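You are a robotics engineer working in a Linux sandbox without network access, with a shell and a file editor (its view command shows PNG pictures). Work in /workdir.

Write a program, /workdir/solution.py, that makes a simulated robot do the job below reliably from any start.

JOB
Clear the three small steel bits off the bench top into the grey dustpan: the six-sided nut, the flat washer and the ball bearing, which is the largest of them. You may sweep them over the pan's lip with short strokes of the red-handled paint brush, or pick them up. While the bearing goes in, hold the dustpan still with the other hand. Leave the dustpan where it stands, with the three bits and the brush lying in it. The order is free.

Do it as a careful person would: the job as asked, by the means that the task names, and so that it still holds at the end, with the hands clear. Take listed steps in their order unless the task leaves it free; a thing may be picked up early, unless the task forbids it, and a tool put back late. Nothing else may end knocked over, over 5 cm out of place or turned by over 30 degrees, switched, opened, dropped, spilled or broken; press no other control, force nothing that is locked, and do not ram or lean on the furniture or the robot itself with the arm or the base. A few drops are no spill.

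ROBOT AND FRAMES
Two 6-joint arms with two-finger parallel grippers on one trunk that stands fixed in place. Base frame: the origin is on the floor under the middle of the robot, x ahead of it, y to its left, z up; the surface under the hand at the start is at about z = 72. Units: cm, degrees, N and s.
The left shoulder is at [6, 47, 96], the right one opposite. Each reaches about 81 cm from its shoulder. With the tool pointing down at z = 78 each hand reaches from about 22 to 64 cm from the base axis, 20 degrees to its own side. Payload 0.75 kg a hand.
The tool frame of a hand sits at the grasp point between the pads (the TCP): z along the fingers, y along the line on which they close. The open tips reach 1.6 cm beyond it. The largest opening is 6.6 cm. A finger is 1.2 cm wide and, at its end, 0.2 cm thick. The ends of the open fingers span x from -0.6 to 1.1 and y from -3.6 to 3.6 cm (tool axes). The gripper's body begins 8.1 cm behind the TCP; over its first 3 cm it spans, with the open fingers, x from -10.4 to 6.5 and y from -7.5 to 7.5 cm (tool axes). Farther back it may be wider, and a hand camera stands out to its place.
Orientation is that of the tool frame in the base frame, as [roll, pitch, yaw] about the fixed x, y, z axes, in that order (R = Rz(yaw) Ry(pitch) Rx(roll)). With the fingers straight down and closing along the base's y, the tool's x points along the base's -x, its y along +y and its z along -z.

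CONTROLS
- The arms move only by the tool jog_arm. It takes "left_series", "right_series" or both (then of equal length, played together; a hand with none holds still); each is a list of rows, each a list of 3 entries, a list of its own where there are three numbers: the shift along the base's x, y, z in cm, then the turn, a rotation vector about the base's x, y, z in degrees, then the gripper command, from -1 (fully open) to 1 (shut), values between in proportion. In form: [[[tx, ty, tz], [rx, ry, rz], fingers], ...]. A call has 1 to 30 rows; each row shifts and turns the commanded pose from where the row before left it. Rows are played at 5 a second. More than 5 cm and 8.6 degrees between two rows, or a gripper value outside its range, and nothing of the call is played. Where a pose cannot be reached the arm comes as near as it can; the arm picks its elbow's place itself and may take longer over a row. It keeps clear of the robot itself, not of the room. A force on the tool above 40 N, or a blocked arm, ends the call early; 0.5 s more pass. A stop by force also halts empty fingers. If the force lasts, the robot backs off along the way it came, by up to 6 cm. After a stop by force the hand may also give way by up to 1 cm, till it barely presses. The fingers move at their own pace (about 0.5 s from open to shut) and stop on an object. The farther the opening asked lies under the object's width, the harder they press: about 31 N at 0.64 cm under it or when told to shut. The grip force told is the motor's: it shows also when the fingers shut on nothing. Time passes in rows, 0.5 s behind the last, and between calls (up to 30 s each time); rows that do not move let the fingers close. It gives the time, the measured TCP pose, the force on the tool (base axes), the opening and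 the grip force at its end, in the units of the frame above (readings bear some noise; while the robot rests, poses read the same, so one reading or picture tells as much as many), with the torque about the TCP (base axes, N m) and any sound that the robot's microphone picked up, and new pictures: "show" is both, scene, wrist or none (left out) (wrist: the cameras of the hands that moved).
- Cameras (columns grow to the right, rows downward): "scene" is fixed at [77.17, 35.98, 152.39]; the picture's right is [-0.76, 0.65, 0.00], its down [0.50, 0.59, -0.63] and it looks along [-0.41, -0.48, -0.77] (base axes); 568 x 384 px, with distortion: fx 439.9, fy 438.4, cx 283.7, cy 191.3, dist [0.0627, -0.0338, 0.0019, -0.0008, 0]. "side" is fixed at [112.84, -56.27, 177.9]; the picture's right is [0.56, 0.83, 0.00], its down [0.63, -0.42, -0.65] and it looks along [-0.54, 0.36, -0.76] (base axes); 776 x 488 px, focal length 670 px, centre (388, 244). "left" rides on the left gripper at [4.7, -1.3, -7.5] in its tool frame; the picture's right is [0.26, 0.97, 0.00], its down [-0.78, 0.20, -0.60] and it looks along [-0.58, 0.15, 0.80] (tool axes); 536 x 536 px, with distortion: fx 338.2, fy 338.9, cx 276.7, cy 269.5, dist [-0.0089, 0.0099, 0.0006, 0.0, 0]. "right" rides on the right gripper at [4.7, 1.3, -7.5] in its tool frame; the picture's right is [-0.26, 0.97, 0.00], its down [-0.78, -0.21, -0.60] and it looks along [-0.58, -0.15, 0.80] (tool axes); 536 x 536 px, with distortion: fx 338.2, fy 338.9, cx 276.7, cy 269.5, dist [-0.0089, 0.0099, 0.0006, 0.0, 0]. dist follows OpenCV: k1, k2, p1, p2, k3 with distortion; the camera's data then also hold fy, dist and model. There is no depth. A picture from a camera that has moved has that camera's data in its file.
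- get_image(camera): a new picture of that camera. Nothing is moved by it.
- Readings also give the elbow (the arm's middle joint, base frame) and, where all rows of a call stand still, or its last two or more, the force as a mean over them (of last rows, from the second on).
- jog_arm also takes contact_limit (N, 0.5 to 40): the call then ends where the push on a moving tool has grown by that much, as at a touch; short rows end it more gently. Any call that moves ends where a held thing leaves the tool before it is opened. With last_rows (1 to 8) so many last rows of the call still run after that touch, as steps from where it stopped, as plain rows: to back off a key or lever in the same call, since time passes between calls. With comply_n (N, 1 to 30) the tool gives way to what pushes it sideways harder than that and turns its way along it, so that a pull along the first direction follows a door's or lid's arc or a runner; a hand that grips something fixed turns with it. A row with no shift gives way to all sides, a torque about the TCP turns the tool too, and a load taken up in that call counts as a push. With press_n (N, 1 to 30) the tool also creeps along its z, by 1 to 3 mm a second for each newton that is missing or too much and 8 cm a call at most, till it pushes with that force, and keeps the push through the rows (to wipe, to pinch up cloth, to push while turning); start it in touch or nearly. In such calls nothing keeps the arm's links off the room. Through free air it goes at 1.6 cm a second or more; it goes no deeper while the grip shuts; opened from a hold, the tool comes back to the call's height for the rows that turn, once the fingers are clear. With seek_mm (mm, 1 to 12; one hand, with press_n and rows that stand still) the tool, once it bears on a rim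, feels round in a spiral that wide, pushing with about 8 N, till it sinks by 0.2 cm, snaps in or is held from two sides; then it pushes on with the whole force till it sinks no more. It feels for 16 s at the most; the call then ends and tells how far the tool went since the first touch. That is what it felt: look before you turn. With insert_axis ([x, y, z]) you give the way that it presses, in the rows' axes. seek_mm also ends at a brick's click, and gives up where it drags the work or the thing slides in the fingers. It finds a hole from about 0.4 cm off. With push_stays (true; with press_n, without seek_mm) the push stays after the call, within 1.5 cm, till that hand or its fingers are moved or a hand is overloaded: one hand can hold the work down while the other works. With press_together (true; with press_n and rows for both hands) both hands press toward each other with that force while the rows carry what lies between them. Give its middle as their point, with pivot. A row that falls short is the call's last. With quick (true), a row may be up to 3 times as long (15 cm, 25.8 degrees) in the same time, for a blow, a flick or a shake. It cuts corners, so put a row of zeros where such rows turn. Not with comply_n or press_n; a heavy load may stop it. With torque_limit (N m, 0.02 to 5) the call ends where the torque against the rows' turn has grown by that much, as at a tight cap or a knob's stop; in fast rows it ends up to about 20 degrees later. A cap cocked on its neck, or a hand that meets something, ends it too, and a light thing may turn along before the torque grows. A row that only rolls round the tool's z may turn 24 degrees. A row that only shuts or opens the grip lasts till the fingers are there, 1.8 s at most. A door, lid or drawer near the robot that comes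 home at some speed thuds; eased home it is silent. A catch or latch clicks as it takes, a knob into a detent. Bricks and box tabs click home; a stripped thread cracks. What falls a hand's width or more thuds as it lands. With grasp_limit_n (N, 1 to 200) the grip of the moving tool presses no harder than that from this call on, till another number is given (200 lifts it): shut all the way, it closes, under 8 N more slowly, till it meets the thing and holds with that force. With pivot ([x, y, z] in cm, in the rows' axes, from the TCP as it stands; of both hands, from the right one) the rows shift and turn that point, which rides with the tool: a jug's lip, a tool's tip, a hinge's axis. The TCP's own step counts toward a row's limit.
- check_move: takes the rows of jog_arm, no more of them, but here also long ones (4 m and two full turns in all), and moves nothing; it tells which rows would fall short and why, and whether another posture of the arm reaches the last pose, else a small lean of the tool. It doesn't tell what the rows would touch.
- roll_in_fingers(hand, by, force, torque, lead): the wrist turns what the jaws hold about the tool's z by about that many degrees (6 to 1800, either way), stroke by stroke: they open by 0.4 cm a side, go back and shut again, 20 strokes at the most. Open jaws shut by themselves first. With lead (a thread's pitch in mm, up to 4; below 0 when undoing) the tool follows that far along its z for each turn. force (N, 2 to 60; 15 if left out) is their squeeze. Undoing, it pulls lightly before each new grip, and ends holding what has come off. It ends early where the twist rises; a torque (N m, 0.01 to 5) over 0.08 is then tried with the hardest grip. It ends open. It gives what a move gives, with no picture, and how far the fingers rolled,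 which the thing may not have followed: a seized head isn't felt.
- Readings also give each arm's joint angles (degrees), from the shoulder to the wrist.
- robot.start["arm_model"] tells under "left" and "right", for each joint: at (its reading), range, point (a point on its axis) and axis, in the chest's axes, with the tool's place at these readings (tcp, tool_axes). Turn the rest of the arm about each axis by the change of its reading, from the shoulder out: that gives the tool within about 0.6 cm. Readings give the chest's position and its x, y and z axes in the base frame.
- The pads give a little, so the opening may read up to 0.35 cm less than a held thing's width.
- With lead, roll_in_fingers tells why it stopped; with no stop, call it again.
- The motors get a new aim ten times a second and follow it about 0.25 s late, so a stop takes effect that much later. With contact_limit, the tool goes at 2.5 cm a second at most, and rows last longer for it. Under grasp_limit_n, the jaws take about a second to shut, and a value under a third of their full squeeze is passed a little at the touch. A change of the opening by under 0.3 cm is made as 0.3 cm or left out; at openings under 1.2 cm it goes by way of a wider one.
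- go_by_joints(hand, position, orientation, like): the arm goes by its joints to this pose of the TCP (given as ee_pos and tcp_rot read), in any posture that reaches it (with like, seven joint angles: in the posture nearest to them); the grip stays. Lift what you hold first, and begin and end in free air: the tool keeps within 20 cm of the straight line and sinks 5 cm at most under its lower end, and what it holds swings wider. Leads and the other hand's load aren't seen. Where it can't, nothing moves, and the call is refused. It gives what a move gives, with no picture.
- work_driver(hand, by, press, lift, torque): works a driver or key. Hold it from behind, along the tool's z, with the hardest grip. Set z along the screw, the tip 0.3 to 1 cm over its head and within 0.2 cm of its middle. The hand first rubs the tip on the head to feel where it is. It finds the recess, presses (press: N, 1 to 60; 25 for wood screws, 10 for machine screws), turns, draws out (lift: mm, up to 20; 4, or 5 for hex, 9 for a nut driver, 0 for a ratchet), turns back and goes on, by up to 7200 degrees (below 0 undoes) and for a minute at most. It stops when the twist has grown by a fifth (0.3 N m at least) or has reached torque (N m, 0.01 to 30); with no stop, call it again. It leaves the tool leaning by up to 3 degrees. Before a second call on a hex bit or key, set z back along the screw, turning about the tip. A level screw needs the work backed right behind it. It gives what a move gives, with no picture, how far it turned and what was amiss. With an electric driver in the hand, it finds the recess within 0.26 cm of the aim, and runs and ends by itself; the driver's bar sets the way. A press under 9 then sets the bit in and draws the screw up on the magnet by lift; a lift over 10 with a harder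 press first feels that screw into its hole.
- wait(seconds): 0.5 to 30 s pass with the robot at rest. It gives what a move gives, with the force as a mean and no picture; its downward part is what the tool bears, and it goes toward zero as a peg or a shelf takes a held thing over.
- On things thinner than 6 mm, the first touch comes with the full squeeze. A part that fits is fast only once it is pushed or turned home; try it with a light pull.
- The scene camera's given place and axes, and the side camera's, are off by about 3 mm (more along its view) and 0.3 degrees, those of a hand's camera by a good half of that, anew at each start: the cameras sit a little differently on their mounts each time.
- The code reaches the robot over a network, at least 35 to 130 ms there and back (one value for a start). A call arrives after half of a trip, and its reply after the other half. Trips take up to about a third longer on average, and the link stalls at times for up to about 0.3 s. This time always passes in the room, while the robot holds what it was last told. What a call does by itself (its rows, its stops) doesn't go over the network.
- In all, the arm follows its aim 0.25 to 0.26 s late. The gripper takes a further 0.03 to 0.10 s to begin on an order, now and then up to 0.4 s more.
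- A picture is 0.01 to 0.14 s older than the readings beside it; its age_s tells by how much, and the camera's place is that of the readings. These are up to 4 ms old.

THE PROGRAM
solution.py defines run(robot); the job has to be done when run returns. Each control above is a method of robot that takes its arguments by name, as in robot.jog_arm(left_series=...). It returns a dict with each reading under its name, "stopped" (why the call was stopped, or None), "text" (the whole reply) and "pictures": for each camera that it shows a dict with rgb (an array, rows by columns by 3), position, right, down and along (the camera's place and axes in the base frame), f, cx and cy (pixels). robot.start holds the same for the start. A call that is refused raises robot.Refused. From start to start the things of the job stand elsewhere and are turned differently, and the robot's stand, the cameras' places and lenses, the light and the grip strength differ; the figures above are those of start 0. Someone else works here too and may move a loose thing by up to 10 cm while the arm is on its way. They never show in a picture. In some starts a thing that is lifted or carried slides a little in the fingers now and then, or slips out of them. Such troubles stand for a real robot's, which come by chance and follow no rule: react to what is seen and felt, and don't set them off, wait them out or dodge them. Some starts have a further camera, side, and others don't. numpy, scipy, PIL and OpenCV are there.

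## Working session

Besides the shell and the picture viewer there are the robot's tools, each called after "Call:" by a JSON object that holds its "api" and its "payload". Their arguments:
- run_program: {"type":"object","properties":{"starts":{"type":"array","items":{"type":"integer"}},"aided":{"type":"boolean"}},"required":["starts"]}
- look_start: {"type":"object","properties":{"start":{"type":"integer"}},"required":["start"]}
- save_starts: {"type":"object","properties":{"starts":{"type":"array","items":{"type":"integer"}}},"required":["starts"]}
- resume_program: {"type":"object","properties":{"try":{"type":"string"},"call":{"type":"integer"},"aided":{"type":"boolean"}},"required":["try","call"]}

Start 0 reads:
time_s: 0.0
left_ee_pos: [27.8, 8.18, 105.87]
left_tcp_rot: [179.4, -0.3, -180.0]
left_wrist_force: [0.4, -0.7, 1.0]
left_wrist_torque: [0.0, 0.01, -0.01]
left_width: 6.6
left_gripper_force: 0.1
left_joint angles: [60.7, 18.0, 0.0, 65.9, 0.0, 96.8, 60.6]
left_elbow: [13.29, 34.0, 122.69]
right_ee_pos: [30.65, -17.78, 107.81]
right_tcp_rot: [-179.5, -0.3, -179.9]
right_wrist_force: [-0.7, 0.5, 0.1]
right_wrist_torque: [-0.03, 0.01, -0.03]
right_width: 6.6
right_gripper_force: 0.0
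right_joint angles: [49.9, 5.0, 0.0, 80.4, 0.0, 95.3, 49.7]
right_elbow: [11.49, -40.5, 125.39]
chest position: [0.01, -0.01, 95.98]
chest axes: [[1.0, -0.0002, 0.0], [0.0002, 1.0, 0.0], [0.0, 0.0, 1.0]]
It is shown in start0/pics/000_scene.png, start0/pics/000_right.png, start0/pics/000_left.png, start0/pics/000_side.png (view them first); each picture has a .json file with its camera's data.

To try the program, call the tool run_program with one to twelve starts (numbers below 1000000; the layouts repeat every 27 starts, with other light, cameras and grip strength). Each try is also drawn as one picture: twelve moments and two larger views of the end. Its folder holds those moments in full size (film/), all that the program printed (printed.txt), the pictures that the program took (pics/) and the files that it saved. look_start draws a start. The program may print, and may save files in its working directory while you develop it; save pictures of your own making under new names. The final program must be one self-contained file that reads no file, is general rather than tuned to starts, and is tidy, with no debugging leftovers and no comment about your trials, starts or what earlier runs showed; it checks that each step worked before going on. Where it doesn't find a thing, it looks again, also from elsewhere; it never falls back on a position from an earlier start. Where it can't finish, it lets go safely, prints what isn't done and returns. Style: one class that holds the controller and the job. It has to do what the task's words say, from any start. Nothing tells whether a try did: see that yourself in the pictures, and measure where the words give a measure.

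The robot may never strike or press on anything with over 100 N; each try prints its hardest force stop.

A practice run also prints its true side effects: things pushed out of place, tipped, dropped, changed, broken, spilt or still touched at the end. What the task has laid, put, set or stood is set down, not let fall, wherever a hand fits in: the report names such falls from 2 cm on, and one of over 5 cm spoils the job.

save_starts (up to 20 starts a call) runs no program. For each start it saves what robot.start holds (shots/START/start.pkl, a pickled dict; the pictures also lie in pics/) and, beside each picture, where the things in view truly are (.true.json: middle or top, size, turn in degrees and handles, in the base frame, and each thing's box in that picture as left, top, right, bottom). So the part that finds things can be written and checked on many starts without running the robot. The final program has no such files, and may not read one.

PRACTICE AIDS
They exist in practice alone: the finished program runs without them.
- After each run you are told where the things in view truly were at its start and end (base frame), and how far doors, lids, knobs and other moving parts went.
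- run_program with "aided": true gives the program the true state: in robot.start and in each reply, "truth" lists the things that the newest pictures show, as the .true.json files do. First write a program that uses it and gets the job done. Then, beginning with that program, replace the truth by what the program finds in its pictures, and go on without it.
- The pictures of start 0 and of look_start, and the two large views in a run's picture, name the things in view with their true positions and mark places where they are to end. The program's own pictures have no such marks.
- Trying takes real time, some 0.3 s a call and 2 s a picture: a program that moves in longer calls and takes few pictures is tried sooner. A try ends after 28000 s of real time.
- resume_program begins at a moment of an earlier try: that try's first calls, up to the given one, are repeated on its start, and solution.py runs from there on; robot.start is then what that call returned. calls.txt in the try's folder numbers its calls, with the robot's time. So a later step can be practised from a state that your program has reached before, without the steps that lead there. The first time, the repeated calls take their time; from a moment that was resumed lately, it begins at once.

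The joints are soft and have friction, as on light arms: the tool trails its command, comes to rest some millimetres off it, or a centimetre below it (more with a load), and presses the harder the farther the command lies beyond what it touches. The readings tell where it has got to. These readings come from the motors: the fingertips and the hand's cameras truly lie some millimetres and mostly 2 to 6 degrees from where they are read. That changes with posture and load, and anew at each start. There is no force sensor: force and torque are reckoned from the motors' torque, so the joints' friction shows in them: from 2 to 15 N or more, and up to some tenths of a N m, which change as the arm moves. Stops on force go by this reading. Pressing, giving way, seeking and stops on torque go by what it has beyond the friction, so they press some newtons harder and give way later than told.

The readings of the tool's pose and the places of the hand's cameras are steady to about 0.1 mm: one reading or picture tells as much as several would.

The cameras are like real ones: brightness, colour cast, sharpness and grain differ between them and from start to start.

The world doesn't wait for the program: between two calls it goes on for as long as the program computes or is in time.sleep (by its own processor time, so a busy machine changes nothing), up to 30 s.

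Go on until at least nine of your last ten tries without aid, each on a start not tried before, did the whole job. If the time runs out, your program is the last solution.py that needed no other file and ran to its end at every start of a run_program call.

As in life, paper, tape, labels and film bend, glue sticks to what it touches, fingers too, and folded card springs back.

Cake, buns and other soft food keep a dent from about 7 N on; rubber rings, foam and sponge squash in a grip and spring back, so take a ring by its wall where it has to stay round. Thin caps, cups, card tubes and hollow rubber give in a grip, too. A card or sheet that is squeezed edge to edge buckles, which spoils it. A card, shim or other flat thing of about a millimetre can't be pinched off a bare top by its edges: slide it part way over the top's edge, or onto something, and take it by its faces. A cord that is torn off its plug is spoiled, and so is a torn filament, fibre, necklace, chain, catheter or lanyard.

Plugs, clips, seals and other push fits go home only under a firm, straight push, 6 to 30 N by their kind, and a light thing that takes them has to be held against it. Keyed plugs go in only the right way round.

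```bash
cd /workdir; ls -laR . | head -60; cat start0/pics/*.json; nproc; free -g; python3 -V; pip list 2>/dev/null
```

```text
.:
total 16
drwxr-xr-x  4 agent agent 4096 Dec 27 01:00 .
drwxr-xr-x 22 root  root  4096 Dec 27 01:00 ..
drwxr-xr-x  2 agent agent 4096 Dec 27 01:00 pics
drwxr-xr-x  3 agent agent 4096 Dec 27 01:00 start0

./pics:
total 8
drwxr-xr-x 2 agent agent 4096 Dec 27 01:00 .
drwxr-xr-x 4 agent agent 4096 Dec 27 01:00 ..

./start0:
total 12
drwxr-xr-x 3 agent agent 4096 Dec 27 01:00 .
drwxr-xr-x 4 agent agent 4096 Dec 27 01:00 ..
drwxr-xr-x 2 agent agent 4096 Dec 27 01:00 pics

./start0/pics:
total 1680
drwxr-xr-x 2 agent agent   4096 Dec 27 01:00 .
drwxr-xr-x 3 agent agent   4096 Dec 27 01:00 ..
-rw-r--r-- 1 agent agent    270 Jan  1  1970 000_left.json
-rw-r--r-- 1 agent agent 394213 Jan  1  1970 000_left.png
-rw-r--r-- 1 agent agent    273 Jan  1  1970 000_right.json
-rw-r--r-- 1 agent agent 420183 Jan  1  1970 000_right.png
-rw-r--r-- 1 agent agent    273 Jan  1  1970 000_scene.json
-rw-r--r-- 1 agent agent 347142 Jan  1  1970 000_scene.png
-rw-r--r-- 1 agent agent    195 Jan  1  1970 000_side.json
-rw-r--r-- 1 agent agent 525174 Jan  1  1970 000_side.png
{"position": [23.03, 6.78, 113.44], "right": [-0.2551, 0.9669, 0.0108], "down": [0.7779, 0.1985, 0.5962], "along": [0.5742, 0.1605, -0.8028], "f": 338.2, "cx": 276.7, "cy": 269.5, "fy": 338.9, "dist": [-0.0089, 0.0099, 0.0006, 0.0, 0], "model": "radial", "age_s": 0.031}{"position": [26.04, -16.42, 115.33], "right": [0.2545, 0.9671, -0.0099], "down": [0.7784, -0.1987, 0.5954], "along": [0.5739, -0.1593, -0.8033], "f": 338.2, "cx": 276.7, "cy": 269.5, "fy": 338.9, "dist": [-0.0089, 0.0099, 0.0006, 0.0, 0], "model": "radial", "age_s": 0.03}{"position": [77.17, 35.98, 152.39], "right": [-0.7642, 0.645,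 0.0], "down": [0.4986, 0.5907, -0.6344], "along": [-0.4092, -0.4848, -0.773], "f": 439.9, "cx": 283.7, "cy": 191.3, "fy": 438.4, "dist": [0.0627, -0.0338, 0.0019, -0.0008, 0], "model": "radial", "age_s": 0.044}{"position": [112.84, -56.27, 177.9], "right": [0.5553, 0.8317, 0.0], "down": [0.6307, -0.4211, -0.6519], "along": [-0.5422, 0.362, -0.7583], "f": 670.4, "cx": 388.0, "cy": 244.0, "age_s": 0.038}2
               total        used        free      shared  buff/cache   available
Mem:               3           0           3           0           0           3
Swap:              0           0           0
Python 3.13.15
```

View /workdir/start0/pics/000_scene.png

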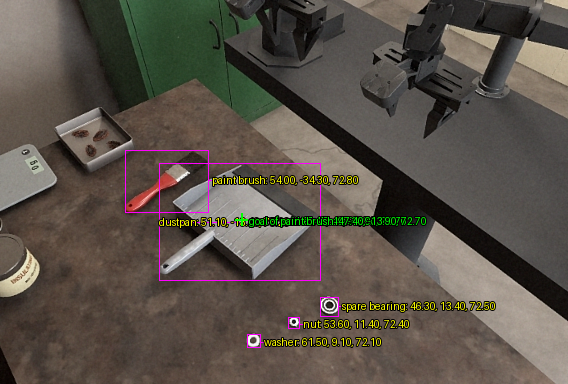

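View /workdir/start0/pics/000_right.png

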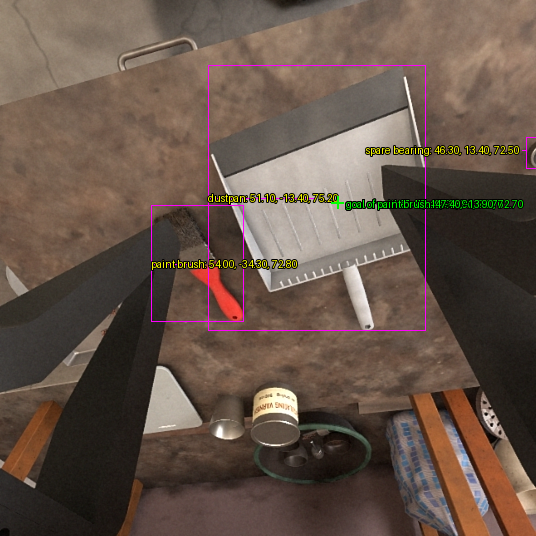

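View /workdir/start0/pics/000_left.png

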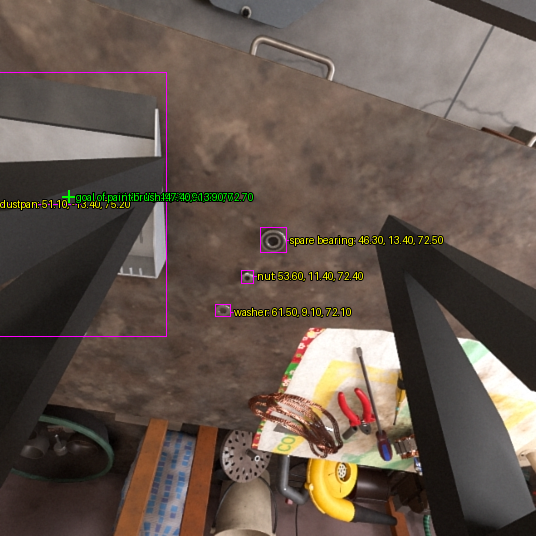

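View /workdir/start0/pics/000_side.png

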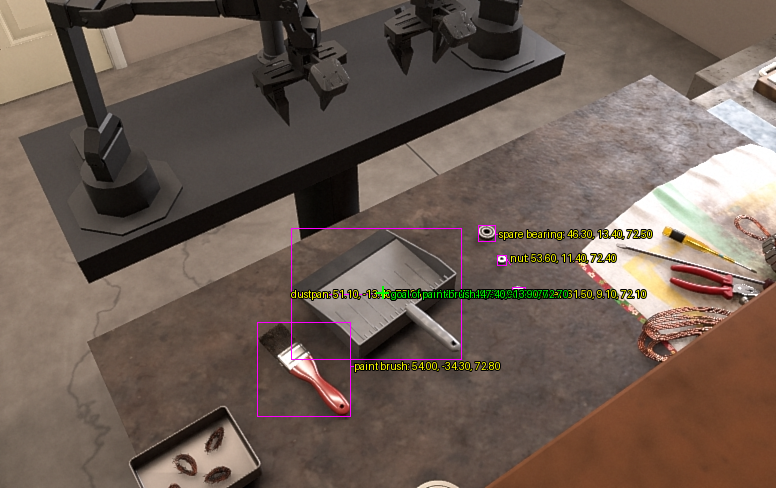

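Call:
{"api": "save_starts", "payload": {"starts": [0,1,2,3,4,5,6,7,8,9,10,11,12,13,14,15,16,17,18,19]}}

```text
shots/0: start.pkl, pics/000_scene.true.json, pics/000_right.true.json, pics/000_left.true.json, pics/000_side.true.json
shots/1: start.pkl, pics/000_scene.true.json, pics/000_right.true.json, pics/000_left.true.json, pics/000_side.true.json
shots/2: start.pkl, pics/000_scene.true.json, pics/000_right.true.json, pics/000_left.true.json, pics/000_side.true.json
shots/3: start.pkl, pics/000_scene.true.json, pics/000_right.true.json, pics/000_left.true.json, pics/000_side.true.json
shots/4: start.pkl, pics/000_scene.true.json, pics/000_right.true.json, pics/000_left.true.json, pics/000_side.true.json
shots/5: start.pkl, pics/000_scene.true.json, pics/000_right.true.json, pics/000_left.true.json, pics/000_side.true.json
shots/6: start.pkl, pics/000_scene.true.json, pics/000_right.true.json, pics/000_left.true.json, pics/000_side.true.json
shots/7: start.pkl, pics/000_scene.true.json, pics/000_right.true.json, pics/000_left.true.json, pics/000_side.true.json
shots/8: start.pkl, pics/000_scene.true.json, pics/000_right.true.json, pics/000_left.true.json, pics/000_side.true.json
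shots/9: start.pkl, pics/000_scene.true.json, pics/000_right.true.json, pics/000_left.true.json, pics/000_side.true.json
shots/10: start.pkl, pics/000_scene.true.json, pics/000_right.true.json, pics/000_left.true.json, pics/000_side.true.json
shots/11: start.pkl, pics/000_scene.true.json, pics/000_right.true.json, pics/000_left.true.json, pics/000_side.true.json
shots/12: start.pkl, pics/000_scene.true.json, pics/000_right.true.json, pics/000_left.true.json, pics/000_side.true.json
shots/13: start.pkl, pics/000_scene.true.json, pics/000_right.true.json, pics/000_left.true.json, pics/000_side.true.json
shots/14: start.pkl, pics/000_scene.true.json, pics/000_right.true.json, pics/000_left.true.json, pics/000_side.true.json
shots/15: start.pkl, pics/000_scene.true.json, pics/000_right.true.json, pics/000_left.true.json, pics/000_side.true.json
shots/16: start.pkl, pics/000_scene.true.json, pics/000_right.true.json, pics/000_left.true.json, pics/000_side.true.json
shots/17: start.pkl, pics/000_scene.true.json, pics/000_right.true.json, pics/000_left.true.json, pics/000_side.true.json
shots/18: start.pkl, pics/000_scene.true.json, pics/000_right.true.json, pics/000_left.true.json, pics/000_side.true.json
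shots/19: start.pkl, pics/000_scene.true.json, pics/000_right.true.json, pics/000_left.true.json, pics/000_side.true.json
```

Call:
{"api": "save_starts", "payload": {"starts": [20,21,22,23,24,25,26,27,28,29,30,31,32,33,34,35,36,37,38,39]}}

```text
shots/20: start.pkl, pics/000_scene.true.json, pics/000_right.true.json, pics/000_left.true.json, pics/000_side.true.json
shots/21: start.pkl, pics/000_scene.true.json, pics/000_right.true.json, pics/000_left.true.json, pics/000_side.true.json
shots/22: start.pkl, pics/000_scene.true.json, pics/000_right.true.json, pics/000_left.true.json, pics/000_side.true.json
shots/23: start.pkl, pics/000_scene.true.json, pics/000_right.true.json, pics/000_left.true.json, pics/000_side.true.json
shots/24: start.pkl, pics/000_scene.true.json, pics/000_right.true.json, pics/000_left.true.json, pics/000_side.true.json
shots/25: start.pkl, pics/000_scene.true.json, pics/000_right.true.json, pics/000_left.true.json, pics/000_side.true.json
shots/26: start.pkl, pics/000_scene.true.json, pics/000_right.true.json, pics/000_left.true.json, pics/000_side.true.json
shots/27: start.pkl, pics/000_scene.true.json, pics/000_right.true.json, pics/000_left.true.json, pics/000_side.true.json
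shots/28: start.pkl, pics/000_scene.true.json, pics/000_right.true.json, pics/000_left.true.json, pics/000_side.true.json
shots/29: start.pkl, pics/000_scene.true.json, pics/000_right.true.json, pics/000_left.true.json, pics/000_side.true.json
shots/30: start.pkl, pics/000_scene.true.json, pics/000_right.true.json, pics/000_left.true.json, pics/000_side.true.json
shots/31: start.pkl, pics/000_scene.true.json, pics/000_right.true.json, pics/000_left.true.json, pics/000_side.true.json
shots/32: start.pkl, pics/000_scene.true.json, pics/000_right.true.json, pics/000_left.true.json, pics/000_side.true.json
shots/33: start.pkl, pics/000_scene.true.json, pics/000_right.true.json, pics/000_left.true.json, pics/000_side.true.json
shots/34: start.pkl, pics/000_scene.true.json, pics/000_right.true.json, pics/000_left.true.json, pics/000_side.true.json
shots/35: start.pkl, pics/000_scene.true.json, pics/000_right.true.json, pics/000_left.true.json, pics/000_side.true.json
shots/36: start.pkl, pics/000_scene.true.json, pics/000_right.true.json, pics/000_left.true.json, pics/000_side.true.json
shots/37: start.pkl, pics/000_scene.true.json, pics/000_right.true.json, pics/000_left.true.json, pics/000_side.true.json
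shots/38: start.pkl, pics/000_scene.true.json, pics/000_right.true.json, pics/000_left.true.json, pics/000_side.true.json
shots/39: start.pkl, pics/000_scene.true.json, pics/000_right.true.json, pics/000_left.true.json, pics/000_side.true.json
```

```bash
cd /workdir; cat > tbl.py <<'E'
import json,pickle,glob,numpy as np
for s in range(40):
    T={}
    for c in ['scene','side','left','right']:
        try:
            for t in json.load(open(f'shots/{s}/pics/000_{c}.true.json'))['things']: T[t['name']]=t
        except FileNotFoundError: pass
    st=pickle.load(open(f'shots/{s}/start.pkl','rb'))
    print(s,list(st['pictures']),st['left_ee_pos'],st['right_ee_pos'],st['chest position'], 'scene',st['pictures']['scene']['position'],st['pictures']['scene']['rgb'].shape,st['pictures']['scene']['f'],st['pictures']['left']['rgb'].shape,st['pictures']['left']['f'])
    for n,t in sorted(T.items()): print('    ',n,t['centre'],t['size'],t['yaw'],t['foot_top_z'],t.get('handles',''))
E
python3 tbl.py
```

```text
0 ['scene', 'right', 'left', 'side'] [27.8, 8.18, 105.87] [30.65, -17.78, 107.81] [0.01, -0.01, 95.98] scene [ 77.17  35.98 152.39] (384, 568, 3) 439.9 (536, 536, 3) 338.2
     dustpan [51.1, -13.4, 75.2] [34.3, 24.5, 6.4] -172.0 [72.0, 78.4] [[62.9, -11.8, 76.9]]
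     nut [53.6, 11.4, 72.4] [1.9, 1.6, 0.8] 135.0 [72.0, 72.8] 
     paint brush [54.0, -34.3, 72.8] [22.0, 5.1, 1.7] -171.0 [72.0, 73.7] [[60.4, -33.3, 72.8]]
     spare bearing [46.3, 13.4, 72.5] [3.5, 3.3, 1.1] -131.0 [72.0, 73.1] 
     washer [61.5, 9.1, 72.1] [2.4, 2.4, 0.3] -93.0 [72.0, 72.3] 
1 ['scene', 'right', 'left', 'side'] [34.47, 29.7, 101.42] [35.34, 0.77, 96.69] [-0.0, -0.01, 96.0] scene [-23.94  32.25 150.67] (384, 568, 3) 506.6 (536, 536, 3) 338.2
     dustpan [36.9, 4.5, 75.2] [34.3, 24.5, 6.4] 27.0 [72.0, 78.4] [[26.3, -1.0, 76.9]]
     nut [35.6, 40.7, 72.4] [1.9, 1.6, 0.8] 89.0 [72.0, 72.8] 
     paint brush [49.2, -23.2, 72.8] [22.0, 5.1, 1.7] 174.0 [72.0, 73.7] [[55.6, -23.8, 72.8]]
     spare bearing [37.7, 32.4, 72.5] [3.5, 3.3, 1.1] 31.0 [72.0, 73.1] 
     washer [47.7, 40.6, 72.1] [2.4, 2.4, 0.3] 56.0 [72.0, 72.3] 
2 ['scene', 'right', 'left', 'side'] [31.09, 17.11, 106.41] [28.28, -6.58, 105.01] [0.0, -0.01, 95.99] scene [ 93.12 -19.61 160.31] (384, 568, 3) 427.7 (536, 536, 3) 338.2
     dustpan [48.3, -7.6, 75.2] [34.3, 24.5, 6.4] 24.0 [72.0, 78.4] [[37.5, -12.4, 76.9]]
     nut [48.8, 27.3, 72.4] [1.9, 1.6, 0.8] -100.0 [72.0, 72.8] 
     paint brush [50.3, -31.7, 72.8] [22.0, 5.1, 1.7] -175.0 [72.0, 73.7] [[56.7, -31.1, 72.8]]
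     spare bearing [47.4, 18.1, 72.5] [3.5, 3.3, 1.1] -116.0 [72.0, 73.1] 
     washer [52.7, 24.5, 72.1] [2.4, 2.4, 0.3] -77.0 [72.0, 72.3] 
3 ['scene', 'right', 'left', 'side'] [31.91, 30.8, 109.46] [35.17, -3.64, 96.81] [-0.01, 0.01, 95.99] scene [106.11   7.25 160.46] (384, 568, 3) 446.2 (536, 536, 3) 338.2
     burnt copper hank [52.5, -34.1, 72.9] [5.0, 3.0, 1.0] -55.0 [72.4, 73.4] 
     dustpan [40.4, 3.5, 75.2] [34.3, 24.5, 6.4] 17.0 [72.0, 78.4] [[29.0, 0.1, 76.9]]
     nut [33.7, 26.5, 72.4] [1.9, 1.6, 0.8] 118.0 [72.0, 72.8] 
     paint brush [63.9, -21.0, 72.8] [22.0, 5.1, 1.7] -16.0 [72.0, 73.7] [[57.7, -19.2, 72.8]]
     spare bearing [30.8, 35.8, 72.5] [3.5, 3.3, 1.1] -168.0 [72.0, 73.1] 
     washer [61.6, 30.8, 72.1] [2.4, 2.4, 0.3] -18.0 [72.0, 72.3] 
4 ['scene', 'right', 'left', 'side'] [32.43, 14.33, 103.1] [33.02, -12.85, 104.11] [-0.01, -0.0, 95.99] scene [117.65  57.79 169.06] (384, 568, 3) 506.6 (536, 536, 3) 338.2
     dustpan [40.3, -7.5, 75.2] [34.3, 24.5, 6.4] 6.0 [72.0, 78.4] [[28.5, -8.7, 76.9]]
     nut [29.0, 11.6, 72.4] [1.9, 1.6, 0.8] 36.0 [72.0, 72.8] 
     paint brush [56.3, -36.5, 72.8] [22.0, 5.1, 1.7] 165.0 [72.0, 73.7] [[62.5, -38.2, 72.8]]
     spare bearing [32.9, 24.5, 72.5] [3.5, 3.3, 1.1] 68.0 [72.0, 73.1] 
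     washer [51.5, 21.6, 72.1] [2.4, 2.4, 0.3] 88.0 [72.0, 72.3] 
5 ['scene', 'right', 'left', 'side'] [30.3, 18.32, 108.3] [28.75, -3.7, 104.0] [-0.02, 0.0, 95.99] scene [112.18 -49.02 176.  ] (384, 568, 3) 506.2 (536, 536, 3) 338.2
     dustpan [36.1, -3.3, 75.2] [34.3, 24.5, 6.4] 79.0 [72.0, 78.4] [[33.9, -14.9, 76.9]]
     nut [46.6, 19.2, 72.4] [1.9, 1.6, 0.8] 156.0 [72.0, 72.8] 
     paint brush [61.1, -14.3, 72.8] [22.0, 5.1, 1.7] -100.0 [72.0, 73.7] [[62.2, -8.0, 72.8]]
     spare bearing [26.4, 28.0, 72.5] [3.5, 3.3, 1.1] 91.0 [72.0, 73.1] 
     washer [52.6, 19.7, 72.1] [2.4, 2.4, 0.3] 125.0 [72.0, 72.3] 
6 ['scene', 'right', 'left', 'side'] [34.91, 23.01, 107.32] [28.38, -6.06, 104.96] [-0.0, -0.02, 96.0] scene [ 73.76  72.87 144.22] (384, 568, 3) 506.6 (536, 536, 3) 338.2
     dustpan [51.6, 1.8, 75.2] [34.3, 24.5, 6.4] 12.0 [72.0, 78.4] [[40.0, -0.6, 76.9]]
     nut [28.7, 21.9, 72.4] [1.9, 1.6, 0.8] 68.0 [72.0, 72.8] 
     paint brush [60.7, -23.0, 72.8] [22.0, 5.1, 1.7] 170.0 [72.0, 73.7] [[67.0, -24.1, 72.8]]
     spare bearing [39.4, 32.8, 72.5] [3.5, 3.3, 1.1] -136.0 [72.0, 73.1] 
     washer [47.6, 26.0, 72.1] [2.4, 2.4, 0.3] -8.0 [72.0, 72.3] 
7 ['scene', 'right', 'left', 'side'] [37.07, 19.32, 101.0] [34.3, -8.62, 96.86] [-0.0, -0.01, 96.02] scene [ 96.42  26.14 157.45] (384, 568, 3) 495.3 (536, 536, 3) 338.2
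     dustpan [42.3, -3.9, 75.2] [34.3, 24.5, 6.4] 19.0 [72.0, 78.4] [[31.1, -7.8, 76.9]]
     nut [52.4, 19.2, 72.4] [1.9, 1.6, 0.8] -26.0 [72.0, 72.8] 
     paint brush [53.3, -29.4, 72.8] [22.0, 5.1, 1.7] -16.0 [72.0, 73.7] [[47.1, -27.7, 72.8]]
     spare bearing [33.5, 31.3, 72.5] [3.5, 3.3, 1.1] -64.0 [72.0, 73.1] Traceback (most recent call last):
  File "/workdir/tbl.py", line 10, in <module>
    for n,t in sorted(T.items()): print('    ',n,t['centre'],t['size'],t['yaw'],t['foot_top_z'],t.get('handles',''))
                                                             ~^^^^^^^^
KeyError: 'size'
```

```bash
cd /workdir; cat > tbl.py <<'E'
import json,pickle,glob,numpy as np
for s in range(40):
    T={}
    for c in ['scene','side','left','right']:
        try:
            for t in json.load(open(f'shots/{s}/pics/000_{c}.true.json'))['things']: T[t['name']]=t
        except FileNotFoundError: pass
    st=pickle.load(open(f'shots/{s}/start.pkl','rb'))
    P=st['pictures']
    print(s,len(P),'scene',P['scene']['position'].round(0),P['scene']['f'],'side',P['side']['position'].round(0) if 'side' in P else None, P['left']['f'])
    o=[]
    for n,t in sorted(T.items()):
        o.append(f"{n[:12]} {t.get('centre',t.get('top'))} {t.get('yaw','') if n in ('dustpan','paint brush') else ''}")
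    print('    ',' | '.join(o))
    if s>=27: continue
E
python3 tbl.py
```

```text
0 4 scene [ 77.  36. 152.] 439.9 side [113. -56. 178.] 338.2
     dustpan [51.1, -13.4, 75.2] -172.0 | nut [53.6, 11.4, 72.4]  | paint brush [54.0, -34.3, 72.8] -171.0 | spare bearin [46.3, 13.4, 72.5]  | washer [61.5, 9.1, 72.1] 
1 4 scene [-24.  32. 151.] 506.6 side [ 68.  75. 135.] 338.2
     dustpan [36.9, 4.5, 75.2] 27.0 | nut [35.6, 40.7, 72.4]  | paint brush [49.2, -23.2, 72.8] 174.0 | spare bearin [37.7, 32.4, 72.5]  | washer [47.7, 40.6, 72.1] 
2 4 scene [ 93. -20. 160.] 427.7 side [ 92.  50. 189.] 338.2
     dustpan [48.3, -7.6, 75.2] 24.0 | nut [48.8, 27.3, 72.4]  | paint brush [50.3, -31.7, 72.8] -175.0 | spare bearin [47.4, 18.1, 72.5]  | washer [52.7, 24.5, 72.1] 
3 4 scene [106.   7. 160.] 446.2 side [ 72.  88. 186.] 338.2
     burnt copper [52.5, -34.1, 72.9]  | dustpan [40.4, 3.5, 75.2] 17.0 | nut [33.7, 26.5, 72.4]  | paint brush [63.9, -21.0, 72.8] -16.0 | spare bearin [30.8, 35.8, 72.5]  | washer [61.6, 30.8, 72.1] 
4 4 scene [118.  58. 169.] 506.6 side [103. -45. 148.] 338.2
     dustpan [40.3, -7.5, 75.2] 6.0 | nut [29.0, 11.6, 72.4]  | paint brush [56.3, -36.5, 72.8] 165.0 | spare bearin [32.9, 24.5, 72.5]  | washer [51.5, 21.6, 72.1] 
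5 4 scene [112. -49. 176.] 506.2 side [100.  16. 153.] 338.2
     dustpan [36.1, -3.3, 75.2] 79.0 | nut [46.6, 19.2, 72.4]  | paint brush [61.1, -14.3, 72.8] -100.0 | spare bearin [26.4, 28.0, 72.5]  | washer [52.6, 19.7, 72.1] 
6 4 scene [ 74.  73. 144.] 506.6 side [ 90.  20. 169.] 338.2
     dustpan [51.6, 1.8, 75.2] 12.0 | nut [28.7, 21.9, 72.4]  | paint brush [60.7, -23.0, 72.8] 170.0 | spare bearin [39.4, 32.8, 72.5]  | washer [47.6, 26.0, 72.1] 
7 4 scene [ 96.  26. 157.] 495.3 side [ 35.  65. 157.] 338.2
     dustpan [42.3, -3.9, 75.2] 19.0 | nut [52.4, 19.2, 72.4]  | paint brush [53.3, -29.4, 72.8] -16.0 | spare bearin [33.5, 31.3, 72.5]  | tape drawer [46.0, 15.6, 58.6]  | washer [53.1, 23.2, 72.1] 
8 4 scene [107.  46. 137.] 503.3 side [ 80. -52. 137.] 338.2
     dustpan [51.1, 11.5, 75.2] -5.0 | nut [44.8, 27.8, 72.4]  | paint brush [43.7, -11.6, 72.8] 176.0 | spare bearin [42.5, 34.6, 72.5]  | washer [52.8, 39.6, 72.1] 
9 4 scene [ 88.  49. 153.] 500.0 side [101. -27. 153.] 338.2
     dustpan [45.9, -0.3, 75.2] 172.0 | nut [35.4, 24.5, 72.4]  | paint brush [53.2, -28.7, 72.8] 10.0 | spare bearin [38.3, 34.7, 72.5]  | washer [45.5, 27.5, 72.1] 
10 4 scene [105.  -1. 149.] 440.5 side [-46.  48. 171.] 338.2
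     burnt copper [52.5, -34.1, 72.9]  | dustpan [51.2, 6.9, 75.2] 7.0 | nut [38.6, 36.2, 72.4]  | paint brush [55.3, -19.1, 72.8] -179.0 | spare bearin [29.6, 31.0, 72.5]  | washer [35.1, 26.3, 72.1] 
11 4 scene [ 83.  97. 167.] 506.6 side [113.  31. 143.] 338.2
     dustpan [53.0, 6.4, 75.2] 169.0 | nut [59.3, 24.4, 72.4]  | paint brush [65.0, -18.9, 72.8] -177.0 | spare bearin [29.3, 24.3, 72.5]  | washer [56.8, 26.0, 72.1] 
12 4 scene [109.  34. 143.] 477.2 side [ 94. -46. 143.] 338.2
     burnt copper [52.5, -41.2, 72.9]  | dustpan [55.6, 0.8, 75.2] 147.0 | nut [32.0, 18.9, 72.4]  | paint brush [52.0, -22.5, 72.8] 0.0 | spare bearin [31.2, 36.1, 72.5]  | taped screwd [70.6, 53.2, 72.9]  | washer [61.3, 25.2, 72.1] 
13 4 scene [ 89.  76. 144.] 506.6 side [ 23. 110. 172.] 338.2
     burnt copper [52.5, -34.1, 72.9]  | dustpan [54.4, 7.6, 75.2] 18.0 | nut [38.5, 38.8, 72.4]  | paint brush [64.2, -20.6, 72.8] 152.0 | spare bearin [38.4, 44.9, 72.5]  | tape drawer [41.0, 15.6, 58.6]  | washer [48.5, 31.1, 72.1] 
14 4 scene [ 90.   5. 156.] 460.1 side [-15.  44. 156.] 338.2
     burnt copper [48.6, -40.6, 72.9]  | copper scrap [50.5, -39.2, 73.7]  | dustpan [40.3, 2.6, 75.2] -173.0 | nut [38.6, 23.9, 72.4]  | paint brush [43.7, -21.5, 72.8] 21.0 | spare bearin [23.4, 22.9, 72.5]  | taped screwd [65.6, 53.2, 72.9]  | washer [46.2, 25.4, 72.1] 
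15 4 scene [ 87.   3. 162.] 474.4 side [-21.  44. 140.] 338.2
     dustpan [36.2, -3.6, 75.2] -4.0 | nut [33.9, 22.3, 72.4]  | paint brush [50.1, -24.9, 72.8] -11.0 | spare bearin [38.0, 12.8, 72.5]  | washer [42.0, 24.3, 72.1] 
16 4 scene [110.  -6. 148.] 505.7 side [ 88.  64. 148.] 338.2
     dustpan [59.9, 11.6, 75.2] 172.0 | nut [37.1, 38.1, 72.4]  | paint brush [49.3, -12.4, 72.8] -16.0 | spare bearin [41.9, 40.9, 72.5]  | taped screwd [75.6, 58.2, 72.9]  | washer [49.1, 47.8, 72.1] 
17 4 scene [ 87.  15. 161.] 484.3 side [ -6.  34. 161.] 338.2
     dustpan [45.6, 4.7, 75.2] 11.0 | nut [32.1, 25.4, 72.4]  | paint brush [38.7, -21.9, 72.8] -9.0 | spare bearin [37.6, 38.4, 72.5]  | washer [54.8, 21.6, 72.1] 
18 4 scene [ 91. -39. 148.] 385.3 side [ 65.  58. 148.] 338.2
     dustpan [43.6, -2.0, 75.2] -87.0 | nut [48.7, 25.1, 72.4]  | paint brush [48.7, -28.0, 72.8] -3.0 | spare bearin [23.5, 23.2, 72.5]  | washer [40.9, 23.9, 72.1] 
19 4 scene [ 61.  45. 162.] 473.8 side [-14.  32. 160.] 338.2
     dustpan [47.4, -5.4, 75.2] -172.0 | nut [22.1, 24.3, 72.4]  | paint brush [41.3, -26.0, 72.8] 0.0 | spare bearin [28.5, 30.0, 72.5]  | washer [44.8, 14.5, 72.1] 
20 4 scene [ 88.   1. 156.] 487.5 side [129.  44. 211.] 338.2
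     dustpan [37.0, -6.1, 75.2] 90.0 | nut [32.0, 20.9, 72.4]  | paint brush [38.3, -28.7, 72.8] -179.0 | spare bearin [32.3, 30.1, 72.5]  | taped screwd [70.6, 53.2, 72.9]  | washer [46.3, 29.5, 72.1] 
21 4 scene [115.  57. 154.] 506.6 side [ 97. -15. 145.] 338.2
     dustpan [38.5, -0.8, 75.2] -169.0 | nut [34.2, 17.2, 72.4]  | paint brush [43.1, -26.4, 72.8] 172.0 | spare bearin [24.4, 23.9, 72.5]  | washer [44.7, 23.4, 72.1] 
22 4 scene [100. -35. 143.] 412.0 side [109.  56. 174.] 338.2
     dustpan [44.1, -1.7, 75.2] -81.0 | nut [47.3, 25.4, 72.4]  | paint brush [52.0, -27.5, 72.8] 0.0 | spare bearin [37.5, 22.4, 72.5]  | washer [46.6, 29.2, 72.1] 
23 4 scene [127.  75. 157.] 506.6 side [ 85. -58. 140.] 338.2
     dustpan [42.1, 3.9, 75.2] 92.0 | nut [32.1, 24.9, 72.4]  | paint brush [60.2, -19.3, 72.8] 89.0 | spare bearin [36.2, 44.9, 72.5]  | taped screwd [70.6, 48.2, 72.9]  | washer [44.7, 25.0, 72.1] 
24 4 scene [ 95. -42. 132.] 421.7 side [ 93.  39. 136.] 338.2
     burnt copper [43.8, -44.7, 72.9]  | dustpan [38.6, -4.1, 75.2] -162.0 | nut [39.1, 24.2, 72.4]  | paint brush [43.3, -26.0, 72.8] 0.0 | spare bearin [32.7, 27.5, 72.5]  | washer [44.8, 17.2, 72.1] 
25 4 scene [ 84.  43. 144.] 449.7 side [ 61. -59. 154.] 338.2
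     dustpan [40.6, -7.2, 75.2] 14.0 | nut [52.7, 15.2, 72.4]  | paint brush [45.4, -31.5, 72.8] -172.0 | spare bearin [40.5, 23.0, 72.5]  | washer [51.1, 19.8, 72.1] 
26 4 scene [ 97.  25. 163.] 506.6 side [ 46.  68. 163.] 338.2
     dustpan [44.7, 9.6, 75.2] -20.0 | nut [30.9, 31.8, 72.4]  | paint brush [59.7, -17.5, 72.8] -163.0 | spare bearin [35.5, 42.0, 72.5]  | washer [44.6, 37.9, 72.1] 
27 4 scene [ 88. -62. 143.] 368.4 side [ 26.  53. 140.] 338.2
     dustpan [51.1, -13.4, 75.2] -172.0 | nut [53.6, 11.4, 72.4]  | paint brush [54.0, -34.3, 72.8] -171.0 | spare bearin [46.3, 13.4, 72.5]  | washer [61.5, 9.1, 72.1] 
28 4 scene [ 76.  95. 166.] 506.6 side [107.   3. 145.] 338.2
     burnt copper [52.5, -33.6, 72.9]  | dustpan [36.9, 4.4, 75.2] 27.0 | nut [35.6, 40.7, 72.4]  | paint brush [49.2, -23.2, 72.8] 174.0 | spare bearin [37.7, 32.4, 72.5]  | washer [47.7, 40.6, 72.1] 
29 4 scene [ 98.  34. 147.] 485.6 side [ 31.  62. 144.] 338.2
     dustpan [48.3, -7.6, 75.2] 24.0 | nut [48.8, 27.3, 72.4]  | paint brush [50.3, -31.7, 72.8] -175.0 | spare bearin [47.4, 18.1, 72.5]  | washer [52.7, 24.5, 72.1] 
30 4 scene [127.  56. 174.] 506.6 side [104. -42. 144.] 338.2
     burnt copper [52.5, -34.1, 72.9]  | dustpan [40.4, 3.5, 75.2] 17.0 | nut [33.7, 26.5, 72.4]  | paint brush [63.9, -21.0, 72.8] -16.0 | spare bearin [30.8, 35.8, 72.5]  | washer [61.6, 30.8, 72.1] 
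31 4 scene [ 97.  45. 141.] 485.1 side [104. -13. 158.] 338.2
     dustpan [40.3, -7.5, 75.2] 6.0 | nut [29.0, 11.6, 72.4]  | paint brush [56.3, -36.5, 72.8] 165.0 | spare bearin [32.9, 24.5, 72.5]  | washer [51.5, 21.6, 72.1] 
32 4 scene [102. -21. 147.] 384.1 side [-11.  42. 160.] 338.2
     dustpan [36.1, -3.3, 75.2] 79.0 | nut [46.6, 19.2, 72.4]  | paint brush [61.1, -14.3, 72.8] -100.0 | spare bearin [26.4, 28.0, 72.5]  | washer [52.6, 19.7, 72.1] 
33 4 scene [ 90.  48. 156.] 506.6 side [ 44.  97. 180.] 338.2
     dustpan [51.6, 1.8, 75.2] 12.0 | nut [28.7, 21.9, 72.4]  | paint brush [60.7, -23.0, 72.8] 170.0 | spare bearin [39.4, 32.8, 72.5]  | washer [47.6, 26.0, 72.1] 
34 4 scene [ 87.  53. 148.] 495.4 side [106. -27. 148.] 338.2
     dustpan [42.3, -3.9, 75.2] 19.0 | nut [52.4, 19.2, 72.4]  | paint brush [53.3, -29.4, 72.8] -15.0 | spare bearin [33.5, 31.3, 72.5]  | washer [53.1, 23.2, 72.1] 
35 4 scene [ 71.  74. 141.] 413.1 side [-24.  39. 133.] 338.2
     burnt copper [57.5, -30.8, 72.9]  | dustpan [51.1, 11.5, 75.2] -5.0 | nut [44.8, 27.8, 72.4]  | paint brush [43.7, -11.6, 72.8] 176.0 | spare bearin [42.5, 34.6, 72.5]  | taped screwd [75.6, 53.2, 72.9]  | washer [52.8, 39.6, 72.1] 
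36 4 scene [120. -39. 180.] 506.6 side [ 88.  46. 156.] 338.2
     dustpan [45.9, -0.3, 75.2] 172.0 | nut [35.4, 24.5, 72.4]  | paint brush [53.2, -28.7, 72.8] 10.0 | spare bearin [38.3, 34.7, 72.5]  | washer [45.5, 27.5, 72.1] 
37 4 scene [ 55.  76. 141.] 457.9 side [-21.  48. 141.] 338.2
     burnt copper [52.5, -34.1, 72.9]  | dustpan [51.2, 6.9, 75.2] 7.0 | nut [38.6, 36.2, 72.4]  | paint brush [55.3, -19.1, 72.8] -179.0 | spare bearin [29.6, 31.0, 72.5]  | washer [35.1, 26.3, 72.1] 
38 4 scene [ 54.  75. 144.] 499.6 side [126.  61. 164.] 338.2
     dustpan [53.0, 6.4, 75.2] 169.0 | nut [59.3, 24.4, 72.4]  | paint brush [65.0, -18.9, 72.8] -177.0 | spare bearin [29.3, 24.3, 72.5]  | washer [56.8, 26.0, 72.1] 
39 4 scene [ 94.   6. 164.] 413.5 side [ 71. -61. 144.] 338.2
     dustpan [55.6, 0.8, 75.2] 147.0 | nut [32.0, 18.9, 72.4]  | paint brush [52.0, -22.5, 72.8] 0.0 | spare bearin [31.2, 36.1, 72.5]  | washer [61.3, 25.2, 72.1] 
```

```bash
cd /workdir; mkdir -p v; cat > mont.py <<'E'
import sys,cv2,numpy as np
def mont(files,out,cols,w=None,labels=None):
    ims=[cv2.imread(f) if isinstance(f,str) else f for f in files]
    if w: ims=[cv2.resize(i,(w,int(i.shape[0]*w/i.shape[1])),interpolation=cv2.INTER_AREA if w<i.shape[1] else cv2.INTER_CUBIC) for i in ims]
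    H=max(i.shape[0] for i in ims);W=max(i.shape[1] for i in ims)
    rows=(len(ims)+cols-1)//cols
    M=np.zeros((rows*H,cols*W,3),np.uint8)
    for k,i in enumerate(ims):
        i=i.copy()
        if labels: cv2.putText(i,str(labels[k]),(4,16),0,0.55,(0,255,255),2)
        M[k//cols*H:k//cols*H+i.shape[0],k%cols*W:k%cols*W+i.shape[1]]=i
    cv2.imwrite(out,M)
E
python3 -c "
from mont import *
mont([f'shots/{s}/pics/000_scene.png' for s in range(12)],'v/a.png',3,labels=range(12))
mont([f'shots/{s}/pics/000_scene.png' for s in range(12,24)],'v/b.png',3,labels=range(12,24))
mont([f'shots/{s}/pics/000_{c}.png' for s in range(1,7) for c in ('right','left')],'v/c.png',4,w=450,labels=[s for s in range(1,7) for c in 'ab'])
"
```

```text
(no output)
```

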